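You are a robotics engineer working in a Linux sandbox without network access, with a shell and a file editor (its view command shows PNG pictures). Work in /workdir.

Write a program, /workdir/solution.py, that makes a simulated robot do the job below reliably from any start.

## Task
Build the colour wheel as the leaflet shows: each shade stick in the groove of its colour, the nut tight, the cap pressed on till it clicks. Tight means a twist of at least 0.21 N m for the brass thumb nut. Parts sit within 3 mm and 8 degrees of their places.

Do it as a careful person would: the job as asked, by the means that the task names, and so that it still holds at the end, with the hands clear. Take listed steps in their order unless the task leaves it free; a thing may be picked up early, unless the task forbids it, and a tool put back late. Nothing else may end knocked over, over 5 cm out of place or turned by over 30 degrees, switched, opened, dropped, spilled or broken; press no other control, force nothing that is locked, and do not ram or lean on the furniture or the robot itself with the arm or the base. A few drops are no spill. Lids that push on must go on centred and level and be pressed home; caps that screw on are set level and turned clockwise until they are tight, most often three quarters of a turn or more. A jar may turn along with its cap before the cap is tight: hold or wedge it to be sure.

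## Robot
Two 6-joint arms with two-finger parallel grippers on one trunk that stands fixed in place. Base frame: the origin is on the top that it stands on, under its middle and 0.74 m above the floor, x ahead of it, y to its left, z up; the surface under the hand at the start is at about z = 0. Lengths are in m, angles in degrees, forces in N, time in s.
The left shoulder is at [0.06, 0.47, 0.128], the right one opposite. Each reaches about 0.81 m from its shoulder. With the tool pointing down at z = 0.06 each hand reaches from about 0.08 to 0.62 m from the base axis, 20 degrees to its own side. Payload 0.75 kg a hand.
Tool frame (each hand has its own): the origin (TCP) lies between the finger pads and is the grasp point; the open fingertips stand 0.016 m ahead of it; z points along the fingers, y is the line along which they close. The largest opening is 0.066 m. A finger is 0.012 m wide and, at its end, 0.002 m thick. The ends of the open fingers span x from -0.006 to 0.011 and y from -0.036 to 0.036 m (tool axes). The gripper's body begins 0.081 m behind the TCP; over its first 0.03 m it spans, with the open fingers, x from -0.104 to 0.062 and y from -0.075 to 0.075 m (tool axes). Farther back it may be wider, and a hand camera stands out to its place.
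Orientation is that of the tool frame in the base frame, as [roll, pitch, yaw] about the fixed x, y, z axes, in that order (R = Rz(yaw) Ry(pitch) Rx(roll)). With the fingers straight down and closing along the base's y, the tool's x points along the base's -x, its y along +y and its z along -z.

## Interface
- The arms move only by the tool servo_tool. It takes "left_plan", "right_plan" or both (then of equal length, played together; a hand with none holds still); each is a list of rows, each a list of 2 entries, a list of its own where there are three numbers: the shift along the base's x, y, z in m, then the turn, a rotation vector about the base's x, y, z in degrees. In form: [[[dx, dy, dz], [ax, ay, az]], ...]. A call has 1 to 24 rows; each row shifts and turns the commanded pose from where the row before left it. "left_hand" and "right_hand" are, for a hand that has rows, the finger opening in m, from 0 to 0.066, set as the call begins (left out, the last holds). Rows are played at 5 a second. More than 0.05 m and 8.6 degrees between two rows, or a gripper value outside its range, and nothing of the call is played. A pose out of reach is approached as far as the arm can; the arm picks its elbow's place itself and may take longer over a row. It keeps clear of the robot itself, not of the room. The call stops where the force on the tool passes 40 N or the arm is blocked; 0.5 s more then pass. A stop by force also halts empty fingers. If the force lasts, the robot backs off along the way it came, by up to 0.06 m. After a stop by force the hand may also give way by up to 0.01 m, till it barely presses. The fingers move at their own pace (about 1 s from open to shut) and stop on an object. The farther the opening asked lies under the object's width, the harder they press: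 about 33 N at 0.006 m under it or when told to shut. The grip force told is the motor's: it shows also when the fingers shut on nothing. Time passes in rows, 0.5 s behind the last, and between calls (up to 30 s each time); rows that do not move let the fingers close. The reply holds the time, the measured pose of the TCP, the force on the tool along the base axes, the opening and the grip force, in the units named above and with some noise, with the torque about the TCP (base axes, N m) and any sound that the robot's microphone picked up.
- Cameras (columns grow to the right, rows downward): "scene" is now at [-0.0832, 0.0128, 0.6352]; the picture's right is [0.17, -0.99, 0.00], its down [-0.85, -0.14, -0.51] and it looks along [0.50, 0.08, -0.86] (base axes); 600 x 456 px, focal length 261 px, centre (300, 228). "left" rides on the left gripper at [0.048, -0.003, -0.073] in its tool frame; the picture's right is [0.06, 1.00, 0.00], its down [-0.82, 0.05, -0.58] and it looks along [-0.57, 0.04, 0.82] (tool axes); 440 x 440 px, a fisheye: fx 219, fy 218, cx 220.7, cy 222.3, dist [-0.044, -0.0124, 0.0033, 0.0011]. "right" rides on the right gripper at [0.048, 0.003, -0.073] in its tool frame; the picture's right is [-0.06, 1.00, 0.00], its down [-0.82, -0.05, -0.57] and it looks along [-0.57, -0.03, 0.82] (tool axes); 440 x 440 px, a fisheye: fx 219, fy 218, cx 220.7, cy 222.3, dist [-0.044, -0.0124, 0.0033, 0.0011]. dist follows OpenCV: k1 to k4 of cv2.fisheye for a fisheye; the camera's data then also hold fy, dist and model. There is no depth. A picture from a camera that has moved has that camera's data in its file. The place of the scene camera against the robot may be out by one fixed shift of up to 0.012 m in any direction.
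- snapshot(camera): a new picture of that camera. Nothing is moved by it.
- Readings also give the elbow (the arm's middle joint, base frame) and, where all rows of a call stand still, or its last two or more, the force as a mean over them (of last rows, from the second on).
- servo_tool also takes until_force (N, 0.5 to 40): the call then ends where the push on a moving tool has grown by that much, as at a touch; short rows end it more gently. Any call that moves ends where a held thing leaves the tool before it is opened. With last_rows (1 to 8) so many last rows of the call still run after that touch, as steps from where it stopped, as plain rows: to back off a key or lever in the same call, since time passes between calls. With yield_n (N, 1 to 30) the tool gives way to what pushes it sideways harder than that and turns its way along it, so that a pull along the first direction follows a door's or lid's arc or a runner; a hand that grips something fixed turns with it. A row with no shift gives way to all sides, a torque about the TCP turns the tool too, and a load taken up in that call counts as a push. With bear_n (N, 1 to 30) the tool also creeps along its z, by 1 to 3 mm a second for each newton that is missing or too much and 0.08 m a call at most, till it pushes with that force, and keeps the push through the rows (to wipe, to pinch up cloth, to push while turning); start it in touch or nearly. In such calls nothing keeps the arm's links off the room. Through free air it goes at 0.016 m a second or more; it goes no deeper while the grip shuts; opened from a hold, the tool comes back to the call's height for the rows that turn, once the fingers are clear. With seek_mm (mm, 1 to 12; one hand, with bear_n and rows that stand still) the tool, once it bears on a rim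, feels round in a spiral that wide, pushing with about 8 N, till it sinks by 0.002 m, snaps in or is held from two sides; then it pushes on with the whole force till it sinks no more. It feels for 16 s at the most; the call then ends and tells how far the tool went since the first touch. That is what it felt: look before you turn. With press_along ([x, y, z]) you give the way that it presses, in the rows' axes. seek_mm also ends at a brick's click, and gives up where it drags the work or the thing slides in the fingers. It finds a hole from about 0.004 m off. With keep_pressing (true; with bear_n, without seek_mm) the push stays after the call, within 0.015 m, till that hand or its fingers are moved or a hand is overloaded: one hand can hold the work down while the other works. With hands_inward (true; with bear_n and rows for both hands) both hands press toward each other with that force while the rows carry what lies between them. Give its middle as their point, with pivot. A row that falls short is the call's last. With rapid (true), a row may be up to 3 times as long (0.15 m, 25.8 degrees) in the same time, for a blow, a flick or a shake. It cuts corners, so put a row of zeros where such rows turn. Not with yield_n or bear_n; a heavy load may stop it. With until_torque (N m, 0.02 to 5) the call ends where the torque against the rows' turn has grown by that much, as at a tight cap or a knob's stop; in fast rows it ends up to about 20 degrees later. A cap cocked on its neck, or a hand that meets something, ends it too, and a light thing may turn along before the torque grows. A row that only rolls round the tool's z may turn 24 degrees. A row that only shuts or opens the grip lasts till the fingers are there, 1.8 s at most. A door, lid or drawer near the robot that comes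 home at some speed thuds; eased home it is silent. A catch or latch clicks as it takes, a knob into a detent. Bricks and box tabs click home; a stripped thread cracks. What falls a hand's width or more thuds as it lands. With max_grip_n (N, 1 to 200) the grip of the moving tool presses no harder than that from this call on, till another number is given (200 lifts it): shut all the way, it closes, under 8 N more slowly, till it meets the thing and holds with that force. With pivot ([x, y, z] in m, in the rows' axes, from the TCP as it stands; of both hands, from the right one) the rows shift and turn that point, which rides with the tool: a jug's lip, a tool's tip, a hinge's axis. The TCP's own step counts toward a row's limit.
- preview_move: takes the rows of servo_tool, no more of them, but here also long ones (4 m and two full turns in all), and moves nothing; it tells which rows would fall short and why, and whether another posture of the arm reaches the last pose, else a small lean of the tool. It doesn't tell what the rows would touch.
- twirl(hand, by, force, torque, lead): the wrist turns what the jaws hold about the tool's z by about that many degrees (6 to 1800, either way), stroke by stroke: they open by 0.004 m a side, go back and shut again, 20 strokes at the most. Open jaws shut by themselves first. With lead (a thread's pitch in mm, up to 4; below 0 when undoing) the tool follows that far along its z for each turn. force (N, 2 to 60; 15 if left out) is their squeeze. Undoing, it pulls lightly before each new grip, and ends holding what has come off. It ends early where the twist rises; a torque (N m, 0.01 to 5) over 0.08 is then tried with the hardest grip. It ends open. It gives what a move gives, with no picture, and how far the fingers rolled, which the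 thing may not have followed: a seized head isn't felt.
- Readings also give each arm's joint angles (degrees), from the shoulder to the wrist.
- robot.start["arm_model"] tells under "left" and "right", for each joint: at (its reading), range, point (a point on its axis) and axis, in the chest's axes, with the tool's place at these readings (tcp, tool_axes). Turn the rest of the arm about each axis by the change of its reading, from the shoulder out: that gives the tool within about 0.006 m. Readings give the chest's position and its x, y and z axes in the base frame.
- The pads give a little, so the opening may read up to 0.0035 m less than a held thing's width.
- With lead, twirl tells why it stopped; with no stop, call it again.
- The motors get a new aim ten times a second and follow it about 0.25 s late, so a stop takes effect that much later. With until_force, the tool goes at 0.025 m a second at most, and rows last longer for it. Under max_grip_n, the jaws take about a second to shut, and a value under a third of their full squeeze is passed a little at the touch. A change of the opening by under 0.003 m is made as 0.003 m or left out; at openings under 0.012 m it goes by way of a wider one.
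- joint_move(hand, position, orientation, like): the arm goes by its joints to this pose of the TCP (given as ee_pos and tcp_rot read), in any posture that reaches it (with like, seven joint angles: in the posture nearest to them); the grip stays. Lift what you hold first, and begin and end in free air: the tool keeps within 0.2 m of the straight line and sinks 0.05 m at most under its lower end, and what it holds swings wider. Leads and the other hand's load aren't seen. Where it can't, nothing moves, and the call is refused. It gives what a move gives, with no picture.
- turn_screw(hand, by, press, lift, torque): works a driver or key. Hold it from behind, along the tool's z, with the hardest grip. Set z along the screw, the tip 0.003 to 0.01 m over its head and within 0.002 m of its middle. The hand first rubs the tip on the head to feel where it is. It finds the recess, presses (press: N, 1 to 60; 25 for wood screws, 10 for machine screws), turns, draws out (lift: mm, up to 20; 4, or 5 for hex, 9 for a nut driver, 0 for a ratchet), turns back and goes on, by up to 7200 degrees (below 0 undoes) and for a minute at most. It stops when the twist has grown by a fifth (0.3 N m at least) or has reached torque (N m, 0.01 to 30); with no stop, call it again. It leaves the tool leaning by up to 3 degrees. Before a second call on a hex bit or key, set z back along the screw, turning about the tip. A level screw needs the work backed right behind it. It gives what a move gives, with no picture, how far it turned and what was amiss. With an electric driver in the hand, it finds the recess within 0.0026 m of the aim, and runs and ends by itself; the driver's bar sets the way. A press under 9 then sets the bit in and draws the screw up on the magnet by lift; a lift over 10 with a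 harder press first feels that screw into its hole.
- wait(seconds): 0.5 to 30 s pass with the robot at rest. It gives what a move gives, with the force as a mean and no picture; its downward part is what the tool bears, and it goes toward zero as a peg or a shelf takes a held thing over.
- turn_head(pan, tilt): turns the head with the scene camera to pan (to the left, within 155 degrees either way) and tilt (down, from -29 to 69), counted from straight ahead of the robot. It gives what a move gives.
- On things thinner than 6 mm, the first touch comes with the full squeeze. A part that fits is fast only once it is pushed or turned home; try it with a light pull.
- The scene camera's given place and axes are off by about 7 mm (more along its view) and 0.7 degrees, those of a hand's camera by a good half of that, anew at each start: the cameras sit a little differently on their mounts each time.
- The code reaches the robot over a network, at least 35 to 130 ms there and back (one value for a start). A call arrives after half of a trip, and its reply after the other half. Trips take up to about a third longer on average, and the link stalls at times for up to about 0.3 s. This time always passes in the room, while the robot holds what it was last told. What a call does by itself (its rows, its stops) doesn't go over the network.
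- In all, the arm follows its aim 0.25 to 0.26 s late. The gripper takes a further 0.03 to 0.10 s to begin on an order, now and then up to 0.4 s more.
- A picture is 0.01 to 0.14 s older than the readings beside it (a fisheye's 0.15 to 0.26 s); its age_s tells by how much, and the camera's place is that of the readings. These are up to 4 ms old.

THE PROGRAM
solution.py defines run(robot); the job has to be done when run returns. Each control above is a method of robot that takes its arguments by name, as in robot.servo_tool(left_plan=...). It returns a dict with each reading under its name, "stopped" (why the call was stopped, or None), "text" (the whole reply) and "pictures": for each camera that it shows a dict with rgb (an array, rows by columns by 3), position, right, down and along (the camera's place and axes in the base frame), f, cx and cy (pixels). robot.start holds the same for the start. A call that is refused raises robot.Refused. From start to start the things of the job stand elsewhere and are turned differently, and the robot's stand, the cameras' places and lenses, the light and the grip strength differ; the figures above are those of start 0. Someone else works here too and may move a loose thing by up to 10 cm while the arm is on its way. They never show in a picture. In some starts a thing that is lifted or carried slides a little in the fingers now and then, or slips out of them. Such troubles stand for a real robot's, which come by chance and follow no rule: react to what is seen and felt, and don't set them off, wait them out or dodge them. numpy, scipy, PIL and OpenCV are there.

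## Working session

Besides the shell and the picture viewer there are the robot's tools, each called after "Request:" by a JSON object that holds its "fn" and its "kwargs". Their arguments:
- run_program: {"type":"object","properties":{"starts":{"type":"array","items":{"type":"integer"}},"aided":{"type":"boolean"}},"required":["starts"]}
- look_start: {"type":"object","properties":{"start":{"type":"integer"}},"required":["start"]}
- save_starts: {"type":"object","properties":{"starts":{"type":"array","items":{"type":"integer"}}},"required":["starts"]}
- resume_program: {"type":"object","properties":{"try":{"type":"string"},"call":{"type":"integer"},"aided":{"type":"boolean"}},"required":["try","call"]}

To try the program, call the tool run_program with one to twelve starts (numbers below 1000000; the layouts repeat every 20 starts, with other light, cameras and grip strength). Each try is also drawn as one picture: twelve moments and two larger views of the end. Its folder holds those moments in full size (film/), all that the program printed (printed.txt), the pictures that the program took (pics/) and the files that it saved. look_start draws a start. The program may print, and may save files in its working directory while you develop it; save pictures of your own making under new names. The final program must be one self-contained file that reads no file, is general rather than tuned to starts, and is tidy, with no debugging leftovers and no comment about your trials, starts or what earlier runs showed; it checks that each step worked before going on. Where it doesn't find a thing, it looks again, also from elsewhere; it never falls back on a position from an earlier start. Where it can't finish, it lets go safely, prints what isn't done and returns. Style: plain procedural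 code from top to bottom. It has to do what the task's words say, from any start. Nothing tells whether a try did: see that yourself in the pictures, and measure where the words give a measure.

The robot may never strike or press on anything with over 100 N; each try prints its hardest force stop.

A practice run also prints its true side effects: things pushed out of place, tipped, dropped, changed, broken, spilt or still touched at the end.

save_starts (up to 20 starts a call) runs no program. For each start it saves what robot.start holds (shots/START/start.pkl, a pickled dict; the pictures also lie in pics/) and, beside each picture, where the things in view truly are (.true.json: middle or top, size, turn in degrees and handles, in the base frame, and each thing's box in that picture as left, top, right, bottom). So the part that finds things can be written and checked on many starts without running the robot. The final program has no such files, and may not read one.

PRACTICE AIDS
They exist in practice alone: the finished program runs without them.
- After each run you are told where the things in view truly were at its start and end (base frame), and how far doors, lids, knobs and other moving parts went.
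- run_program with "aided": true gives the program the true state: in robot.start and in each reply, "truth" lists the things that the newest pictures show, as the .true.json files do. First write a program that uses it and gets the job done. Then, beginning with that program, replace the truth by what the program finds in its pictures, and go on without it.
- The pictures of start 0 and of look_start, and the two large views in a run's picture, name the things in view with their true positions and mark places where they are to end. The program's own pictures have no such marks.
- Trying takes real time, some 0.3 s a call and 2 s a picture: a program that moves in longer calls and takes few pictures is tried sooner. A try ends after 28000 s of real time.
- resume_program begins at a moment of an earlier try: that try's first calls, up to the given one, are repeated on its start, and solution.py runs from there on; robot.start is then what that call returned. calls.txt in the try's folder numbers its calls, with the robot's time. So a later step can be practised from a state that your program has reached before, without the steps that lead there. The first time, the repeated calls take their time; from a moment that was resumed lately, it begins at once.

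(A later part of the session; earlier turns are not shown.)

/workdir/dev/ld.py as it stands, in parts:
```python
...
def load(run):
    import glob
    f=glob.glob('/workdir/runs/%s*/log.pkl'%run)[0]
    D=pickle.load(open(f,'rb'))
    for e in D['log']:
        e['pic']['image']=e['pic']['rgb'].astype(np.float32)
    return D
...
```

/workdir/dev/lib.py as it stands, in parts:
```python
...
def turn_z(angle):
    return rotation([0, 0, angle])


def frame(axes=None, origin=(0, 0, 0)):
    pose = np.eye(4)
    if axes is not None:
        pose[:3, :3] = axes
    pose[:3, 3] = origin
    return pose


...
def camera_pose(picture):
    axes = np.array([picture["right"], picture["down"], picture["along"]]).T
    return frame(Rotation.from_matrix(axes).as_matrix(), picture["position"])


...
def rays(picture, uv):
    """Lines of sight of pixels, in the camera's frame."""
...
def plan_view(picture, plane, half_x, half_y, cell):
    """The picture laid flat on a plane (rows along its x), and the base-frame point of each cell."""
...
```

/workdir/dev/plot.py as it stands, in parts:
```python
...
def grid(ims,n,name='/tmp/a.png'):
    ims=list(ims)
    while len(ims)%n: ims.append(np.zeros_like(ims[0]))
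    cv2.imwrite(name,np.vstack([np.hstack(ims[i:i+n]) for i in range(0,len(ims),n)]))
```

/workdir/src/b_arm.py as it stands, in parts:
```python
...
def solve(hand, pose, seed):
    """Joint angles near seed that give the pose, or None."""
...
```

```bash
cd /workdir; grep -v "None \['stops so far[^,]*, the hardest at [0-9]* N'\]" runs/009_start0/printed.txt | cut -c1-260 | head -70
```

```text
[4] wheel [325.   5.  48.] -5.999999999999997 0.9124083
[26] left True err [0.3 1.2 2.1] [ 0.1  0.3 -0.1] F [  6.3 -16.4   2.4] cost 32.1 [-0.    0.45 -0.15 -4.06 -0.46  4.28] [ 48.7   2.2 -81. ] [331.5  10.5  45.9] 0.2
   ! 33.7 stopped in row 5 (right hand): the force on the tool passed its limit at 40 N (the readings are from after the stop) (hand on the other arm); the commanded pose is now the measured one ['right hand out of reach, approached as far as the arm can: row 
   ! 35.0 stopped in row 1 (left hand): the arm was blocked (hand on the other arm); the commanded pose is now the measured one ['stops so far: 2, the hardest at 40 N', 'stopped in row 1 (left hand): the arm was blocked (hand on the other arm); the commanded p
   ! 37.1 stopped in row 5 (right hand): the force on the tool passed its limit at 42 N (the readings are from after the stop) (hand on the other arm); the commanded pose is now the measured one ['stops so far: 3, the hardest at 42 N', 'stopped in row 5 (right
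   ! 39.0 None ['right hand out of reach, approached as far as the arm can: row 4 (row 4: the arm would meet the other arm; short by 0.004 m and 2.0 degrees)', 'stops so far: 3, the hardest at 42 N']
   ! 41.4 stopped in row 6 (right hand): the force on the tool passed its limit at 40 N (the readings are from after the stop) (hand on the other arm); the commanded pose is now the measured one ['stops so far: 4, the hardest at 42 N', 'stopped in row 6 (right
[47] right True err [ 0.7 -2.2  0.8] [ 0.1 -0.4  0.4] F [ 9.8 12.1  1.8] cost 109.8 [-0.93  0.25 -0.61  1.67  2.04  0.75] [ 42.4  -2.6 -76.8] [317.2   1.7  50.9] 0.4
[47] red left 7
   ! 52.4 stopped in row 20 (left hand): the force on the tool passed its limit at 49 N (the readings are from after the stop); the commanded pose is now the measured one ['stops so far: 5, the hardest at 49 N', 'stopped in row 20 (left hand): the force on the
[52]   seen [347.2 223.2  16.1] [-0.1  0.8 89.7] 0.34523809523809523
[59]   settle False 6 err [-0.6  1.1 -2. ] [ 0.4  0.3 -0.2] F [  3.8 -10.   24. ]
[59]   before [62.1  0.2  3.1] [-179.6   -6.6  178.4] 0.07142857142857142
[66]   closed [62.4 -1.6  2.3] [-179.6   -6.8  177.4] 0.08333333333333333 0.0215 0.0215 5.7
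[68]   lifted [61.8 -2.8  1.9] [-179.4   -7.6  175.6] 0.09523809523809523
[72]   hover [63.4 -2.5  6.1] [-179.5   -7.8  177.1] 0.11904761904761904 wheel [-3.6  3.5 -0.6] [-0.  -0.1 -0.9] 93
[72]   in seat [15.6  9.3 19.8] [-0.7  0.5  1.5]
   ! 74.3 None ['left hand out of reach, approached as far as the arm can: row 5 (row 5: the arm would meet the other arm; short by 0.004 m and 0.0 degrees)', 'stops so far: 5, the hardest at 49 N']
   ! 75.2 None ['left hand out of reach, approached as far as the arm can: row 1 (row 1: the arm would meet the other arm; short by 0.026 m and 4.0 degrees)', 'stops so far: 5, the hardest at 49 N']
   ! 76.0 None ['left hand out of reach, approached as far as the arm can: row 1 (row 1: the arm would meet the other arm; short by 0.023 m and 4.0 degrees)', 'stops so far: 5, the hardest at 49 N']
   ! 76.9 None ['left hand out of reach, approached as far as the arm can: row 1 (row 1: the arm would meet the other arm; short by 0.025 m and 3.0 degrees)', 'stops so far: 5, the hardest at 49 N']
   ! 77.7 None ['left hand out of reach, approached as far as the arm can: row 1 (row 1: the arm would meet the other arm; short by 0.025 m and 3.0 degrees)', 'stops so far: 5, the hardest at 49 N']
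   ! 78.6 None ['left hand out of reach, approached as far as the arm can: row 1 (row 1: the arm would meet the other arm; short by 0.024 m and 3.0 degrees)', 'stops so far: 5, the hardest at 49 N']
   ! 79.4 None ['left hand out of reach, approached as far as the arm can: row 1 (row 1: the arm would meet the other arm; short by 0.023 m and 3.0 degrees)', 'stops so far: 5, the hardest at 49 N']
[79]   settle False 6 err [-14.1 -11.2  -3.2] [ 0.5  0.  -2.8] F [20.2 -6.3  4.9]
[79]   hover [65.2 -3.  11.1] [-179.5  -11.   177.2] 0.20238095238095238 wheel [-2.  -0.3 -0.2] [ 0.  0. -0.] 8
[79]   in seat [11.2 11.3  5.8] [-0.5  3.1  1.8]
   ! 80.8 None ['left hand out of reach, approached as far as the arm can: row 3 (row 3: the arm would meet the other arm; short by 0.005 m and 1.0 degrees)', 'stops so far: 5, the hardest at 49 N']
[81]   down err [-14.8 -13.4  -3.5] [ 0.  -1.3 -1.9] F [23.7 -8.9  4. ]
[81]   in seat [13.9 11.3 -0.7] [-0.1  3.9  0.5] 0.19047619047619047 held [66.3 -3.7 17.1] [-179.8  -13.7  178.6]
[84]   PLACED [ 0.1 -0.7 -0.5] [-0.  -0.3 -1. ] 0.07142857142857142
Traceback (most recent call last):
  File "solution.py", line 704, in run
    try: one(colour, T, (8, 15, 200)[k % 3])
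         ~~~^^^^^^^^^^^^^^^^^^^^^^^^^^^^^^^^
  File "solution.py", line 694, in one
    move(h, shifted(hand_pose(h), UP * 0.09)) if posture(h, shifted(hand_pose(h), UP * 0.09)) is not None else move(h, frame(tool_axes(bearing(away)), hand_pose(h)[:3, 3] + UP * 0.09 - 0.03 * away))
                                                                                                               ~~~~^^^^^^^^^^^^^^^^^^^^^^^^^^^^^^^^^^^^^^^^^^^^^^^^^^^^^^^^^^^^^^^^^^^^^^^^^^^^^^^^^^^
  File "solution.py", line 240, in move
    path += line(hand, path[-1], goal, step, turn)
            ~~~~^^^^^^^^^^^^^^^^^^^^^^^^^^^^^^^^^^
  File "solution.py", line 631, in line
    p = _line(*a, **k); WORLD["goal_q"] = p[-1]; return p
  File "solution.py", line 223, in line
    raise Trouble("a pose is out of the %s arm's reach" % hand)
<run_path>.Trouble: a pose is out of the left arm's reach
[84] orange right 0
   ! 85.0 None ['right hand out of reach, approached as far as the arm can: row 3 (row 3: the arm would meet the other arm; short by 0.006 m and 0.0 degrees)', 'stops so far: 5, the hardest at 49 N']
[85]   seen [ 377.6 -192.    20. ] [  0.   0. -91.] 0.0
   ! 87.0 stopped in row 6 (right hand): the arm was blocked (hand on the other arm); the commanded pose is now the measured one ['the left wrist leant on something, up to 25 N', 'stops so far: 6, the hardest at 49 N', 'stopped in row 6 (right hand): the arm w
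   ! 88.3 None ['right hand out of reach, approached as far as the arm can: row 3 (row 3: the arm would meet the other arm; short by 0.007 m and 7.0 degrees)', 'the left wrist leant on something, up to 10 N', 'stops so far: 6, the hardest at 49 N']
   ! 89.2 None ['right hand out of reach, approached as far as the arm can: row 1 (row 1: the arm would meet the other arm; short by 0.011 m and 8.0 degrees)', 'the left wrist leant on something, up to 6 N', 'stops so far: 6, the hardest at 49 N']
   ! 90.0 None ['right hand out of reach, approached as far as the arm can: row 1 (row 1: the arm would meet the other arm; short by 0.01 m and 8.0 degrees)', 'the left wrist leant on something, up to 7 N', 'stops so far: 6, the hardest at 49 N']
   ! 90.9 None ['right hand out of reach, approached as far as the arm can: row 1 (row 1: the arm would meet the other arm; short by 0.01 m and 8.0 degrees)', 'the left wrist leant on something, up to 6 N', 'stops so far: 6, the hardest at 49 N']
   ! 91.8 None ['right hand out of reach, approached as far as the arm can: row 1 (row 1: the arm would meet the other arm; short by 0.011 m and 8.0 degrees)', 'the left wrist leant on something, up to 6 N', 'stops so far: 6, the hardest at 49 N']
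   ! 92.6 None ['right hand out of reach, approached as far as the arm can: row 1 (row 1: the arm would meet the other arm; short by 0.01 m and 8.0 degrees)', 'the left wrist leant on something, up to 6 N', 'stops so far: 6, the hardest at 49 N']
[93]   settle False 6 err [  56.4 -173.1  -68.8] [  -8.6   17.2 -169.4] F [ 1.1  9.4 -1.1]
[93]   before [107.3 -85.1  48.2] [-174.9   11.9   -9. ] 0.0
   ! 95.0 None ['the left wrist leant on something, up to 7 N', 'stops so far: 6, the hardest at 49 N']
   ! 96.1 None ['the left wrist leant on something, up to 6 N', 'stops so far: 6, the hardest at 49 N']
[96]   closed [106.4 -85.3  48.3] [-174.9   12.    -9.5] 0.0 0.0 0.0 23.3
   ! 97.9 None ['the left wrist leant on something, up to 9 N', 'stops so far: 6, the hardest at 49 N']
[98]   lifted [106.4 -85.3  48.3] [-174.9   12.    -9.5] 0.0
   ! 102.3 None ['the left wrist leant on something, up to 21 N', 'stops so far: 6, the hardest at 49 N']
[102]   hover [106.4 -85.3  48.3] [-174.9   12.    -9.5] 0.0 wheel [ 1.1  7.4 -0.8] [ 0.3  0.2 -0.3] 206
[102]   in seat [ 12.7 -13.8  26. ] [-0.3  1.  -2.4]
[109]   settle False 6 err [ 0.9  1.  -0.6] [-0.1 -0.   0.1] F [ 8.  18.9  2.8]
[109]   hover [106.4 -85.3  48.3] [-174.9   12.    -9.5] 0.0 wheel [ 1.   7.2 -0.5] [ 0.3  0.3 -0.3] 185
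[109]   in seat [-0.9 -2.9  8.7] [ 0.1  0.1 -0.1]
[111]   down err [-1.2  0.3  1.4] [0.1 0.4 0.1] F [1.2 4.3 5.1]
```

View /workdir/runs/009_start0/film.png

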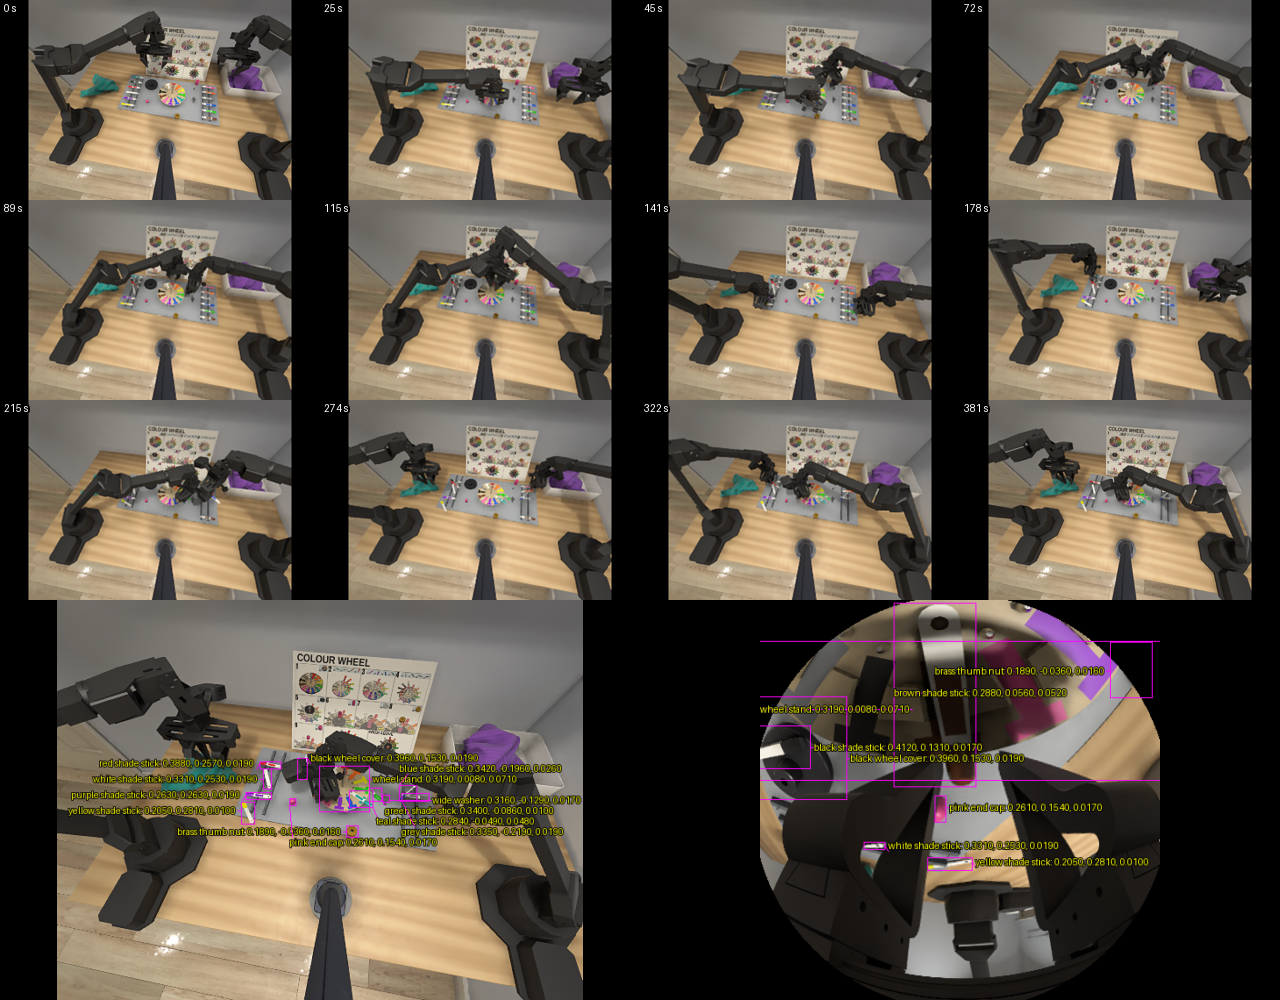

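```bash
cd /workdir; python - <<'EOF'
from dev.ld import *
D=load('008');L=D['log']
for i,e in enumerate(L[:20]): print(i,e['camera'],e['pic']['pose'][:3,3].round(2),end='; ')
ims=[bgr(L[19]['pic']['rgb'][30:330,130:600],2,19)]
a=np.hstack([bgr(L[i]['pic']['rgb'],1.5,i) for i in (1,11)])
im=np.zeros((1260,1320,3),np.uint8); im[:600,:940]=ims[0]; im[600:]=a
cv2.imwrite('/tmp/a.png',im)
EOF
```

```text
0 scene [-0.08  0.01  0.64]; 1 left [0.25 0.14 0.26]; 2 left [0.27 0.1  0.23]; 3 left [0.37 0.14 0.26]; 4 left [0.41 0.13 0.19]; 5 left [0.26 0.14 0.18]; 6 left [0.26 0.14 0.2 ]; 7 left [0.25 0.15 0.16]; 8 left [0.18 0.01 0.19]; 9 left [0.2  0.03 0.22]; 10 right [ 0.25 -0.13  0.26]; 11 right [ 0.29 -0.08  0.24]; 12 right [ 0.17 -0.03  0.24]; 13 right [0.17 0.01 0.18]; 14 right [ 0.25 -0.13  0.18]; 15 right [ 0.25 -0.12  0.2 ]; 16 right [ 0.25 -0.13  0.16]; 17 right [ 0.39 -0.12  0.19]; 18 right [ 0.37 -0.12  0.22]; 19 scene [-0.08  0.01  0.64]; 
```

View /tmp/a.png

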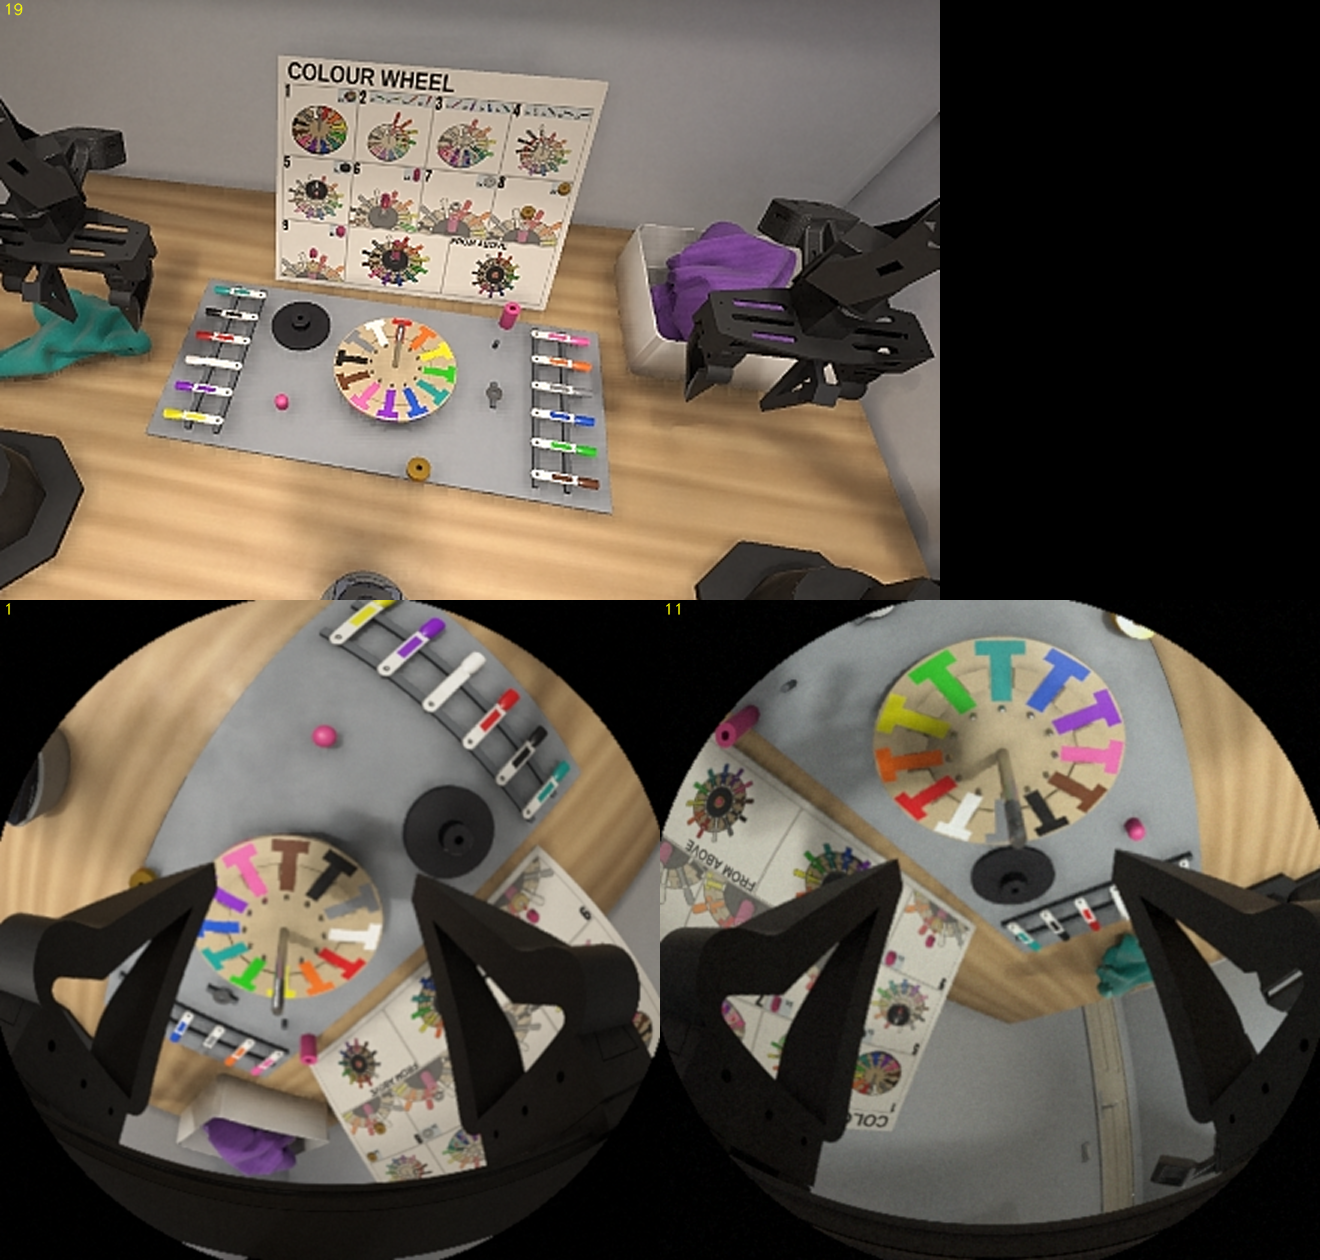

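```bash
cd /workdir; python - <<'EOF'
from dev.m1 import *
def tri(*a):
    A=np.zeros((3,3));b=np.zeros(3)
    for i,uv in a:
        p=L[i]['pic']; d=p['pose'][:3,:3]@rays(p,np.array(uv,float)); o=p['pose'][:3,3]; M=np.eye(3)-np.outer(d,d); A+=M;b+=M@o
    return np.linalg.solve(A,b)*1e3
def hit(i,uv,z):
    p=L[i]['pic']; d=p['pose'][:3,:3]@rays(p,np.array(uv,float)); o=p['pose'][:3,3]; return (o+d*(z-o[2])/d[2])*1e3
print('BL',tri((11,(212,218)),(1,(358,164))),hit(19,(267.5,168.5),0),hit(1,(358,164),0))
print('BR',hit(19,(403,184.5),0),hit(1,(207,320),0))
print('TL',tri((19,(269,57.5)),(11,(155,353))))
print('basket far',tri((19,(130+638/2,30+225/2)),(1,(326/1.5,540/1.5))), 'foot',hit(19,(130+632/2,30+372/2),0),hit(1,(218/1.5,474/1.5),0),hit(1,(326/1.5,505/1.5),0))
print('basket near',tri((19,(130+667/2,30+340/2)),(1,(178/1.5,540/1.5))))
print('mat',[hit(19,(130+u/2,30+v/2),0.008) for u,v in ((147,433),(612,512),(597,333),(210,280))])
print('peg',tri((30,(85,158)),(32,(296,122)),(29,(235,283)),(31,(281,146))))
print('cloth',tri((19,(130+730/2,30+228/2)),(1,(265/1.5,573/1.5))))
ims=[]
import glob
for s in range(20):
    im=cv2.imread(glob.glob('shots/%d/pics/*scene.png'%s)[0])[40:330,120:600]; cv2.putText(im,str(s),(3,20),0,.7,(0,255,255),2); ims.append(cv2.resize(im,None,fx=.83,fy=.83,interpolation=cv2.INTER_AREA))
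grid(ims,4)
EOF
```

```text
BL [448.48 180.3   35.04] [496.22 217.93   0.  ] [455.4 185.6   0. ]
BR [ 500.53 -217.8     0.  ] [ 475.26 -269.91    0.  ]
TL [626.55 214.36 276.2 ]
basket far [ 550.22 -310.03  103.94] foot [ 400.35 -337.3     0.  ] [ 345.51 -360.49    0.  ] [ 549.68 -340.83    0.  ]
basket near [ 306.42 -280.76  171.  ]
mat [array([185.44, 320.43,   8.  ]), array([ 176.31, -284.32,    8.  ]), array([ 458.23, -289.11,    8.  ]), array([465.25, 317.2 ,   8.  ])]
peg [ 400.28 -138.04    9.36]
cloth [ 477.2  -378.12  171.68]
```

View /tmp/a.png

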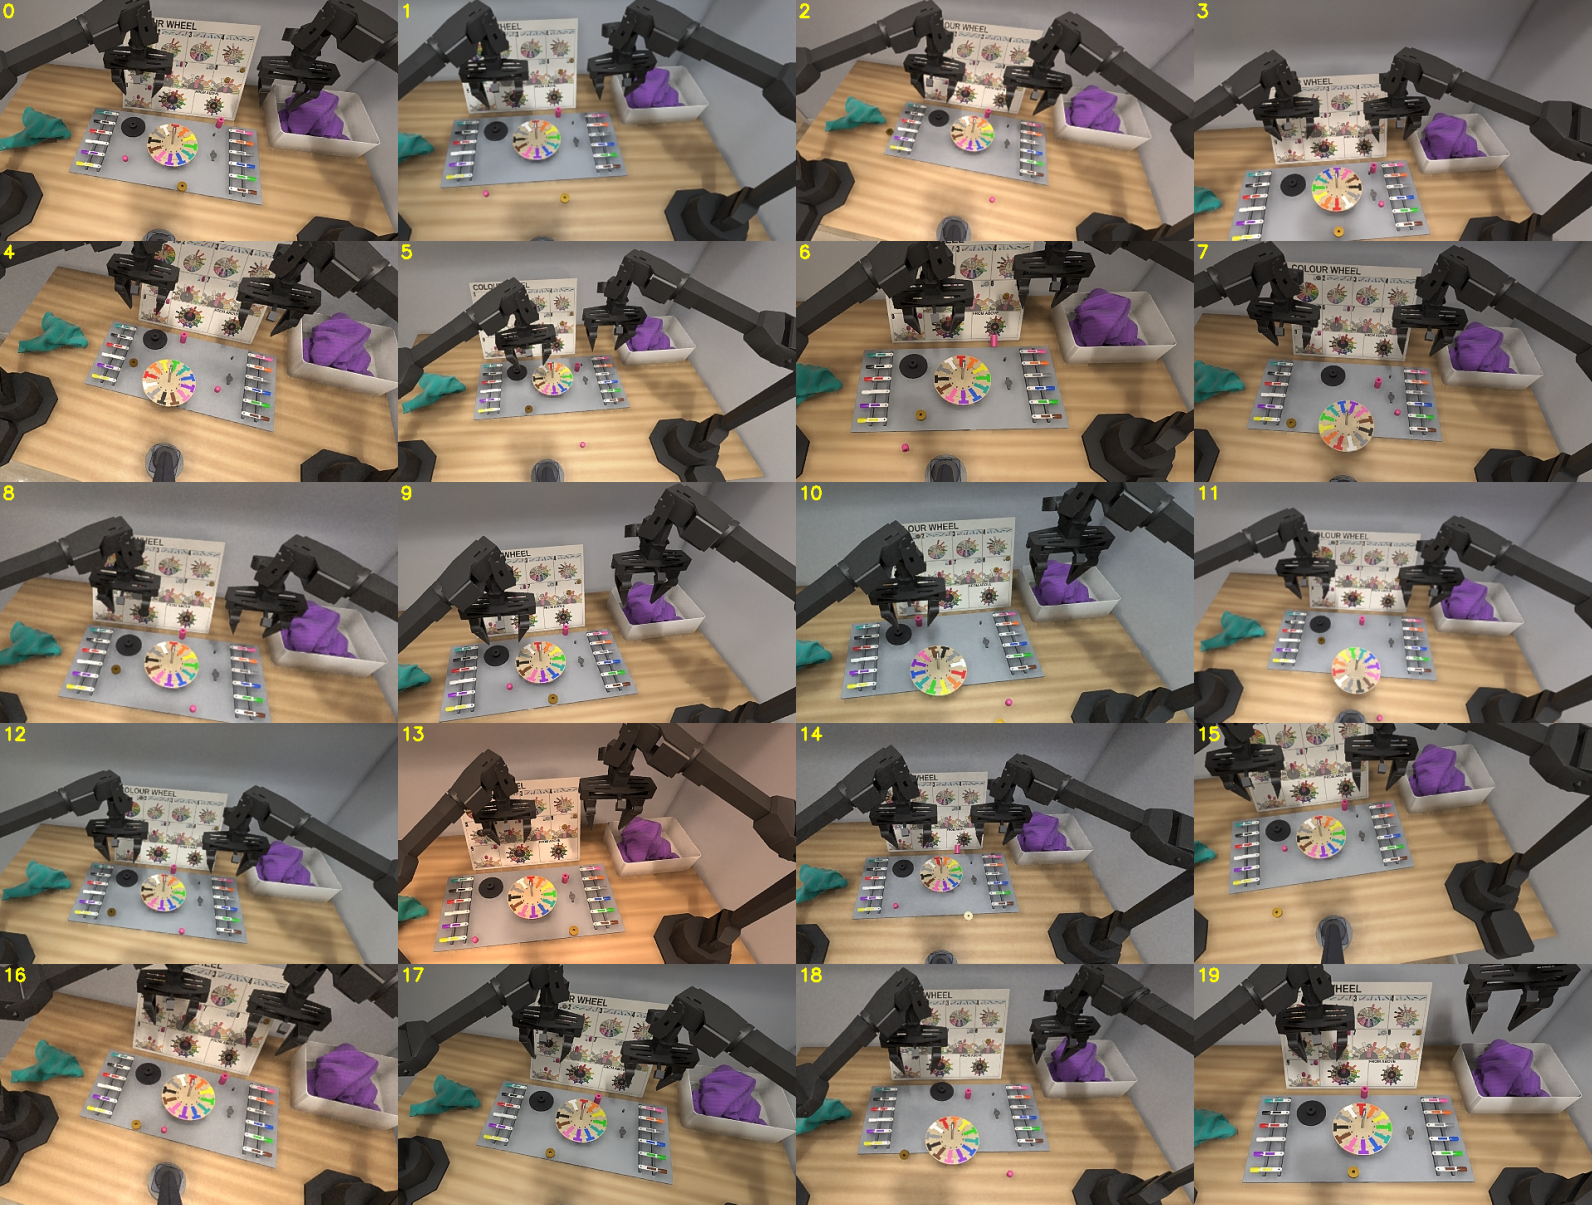

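```bash
cd /workdir; python - <<'EOF'
from dev.m1 import *
import json
ims=[]
for s in (0,1,9,18,6,3):
    st=pickle.load(open('shots/%d/start.pkl'%s,'rb')); p=dict(st['pictures']['right']); p['image']=p['rgb'].astype(np.float32); p['pose']=camera_pose(p)
    q=dict(st['pictures']['scene']); q['image']=q['rgb'].astype(np.float32); q['pose']=camera_pose(q)
    for z in (0.0,0.1):
        f,_=plan_view(q,frame(turn_z(np.pi),[0.47,-0.36,z]),0.2,0.2,0.001)
        im=bgr(f,1,'%d z%.2f'%(s,z))
        for x in np.arange(0.3,0.66,0.05):
            for y in np.arange(-0.55,-0.16,0.05):
                cv2.circle(im,(int(200-(y+.36)*1e3),int(200-(x-.47)*1e3)),1,(0,0,255),-1); cv2.putText(im,'%.2f'%y,(int(185-(y+.36)*1e3),396),0,.33,(0,0,255))
            cv2.putText(im,'%.2f'%x,(0,int(204-(x-.47)*1e3)),0,.35,(0,0,255))
        ims.append(im)
grid(ims,4)
EOF
```

```text
(no output)
```

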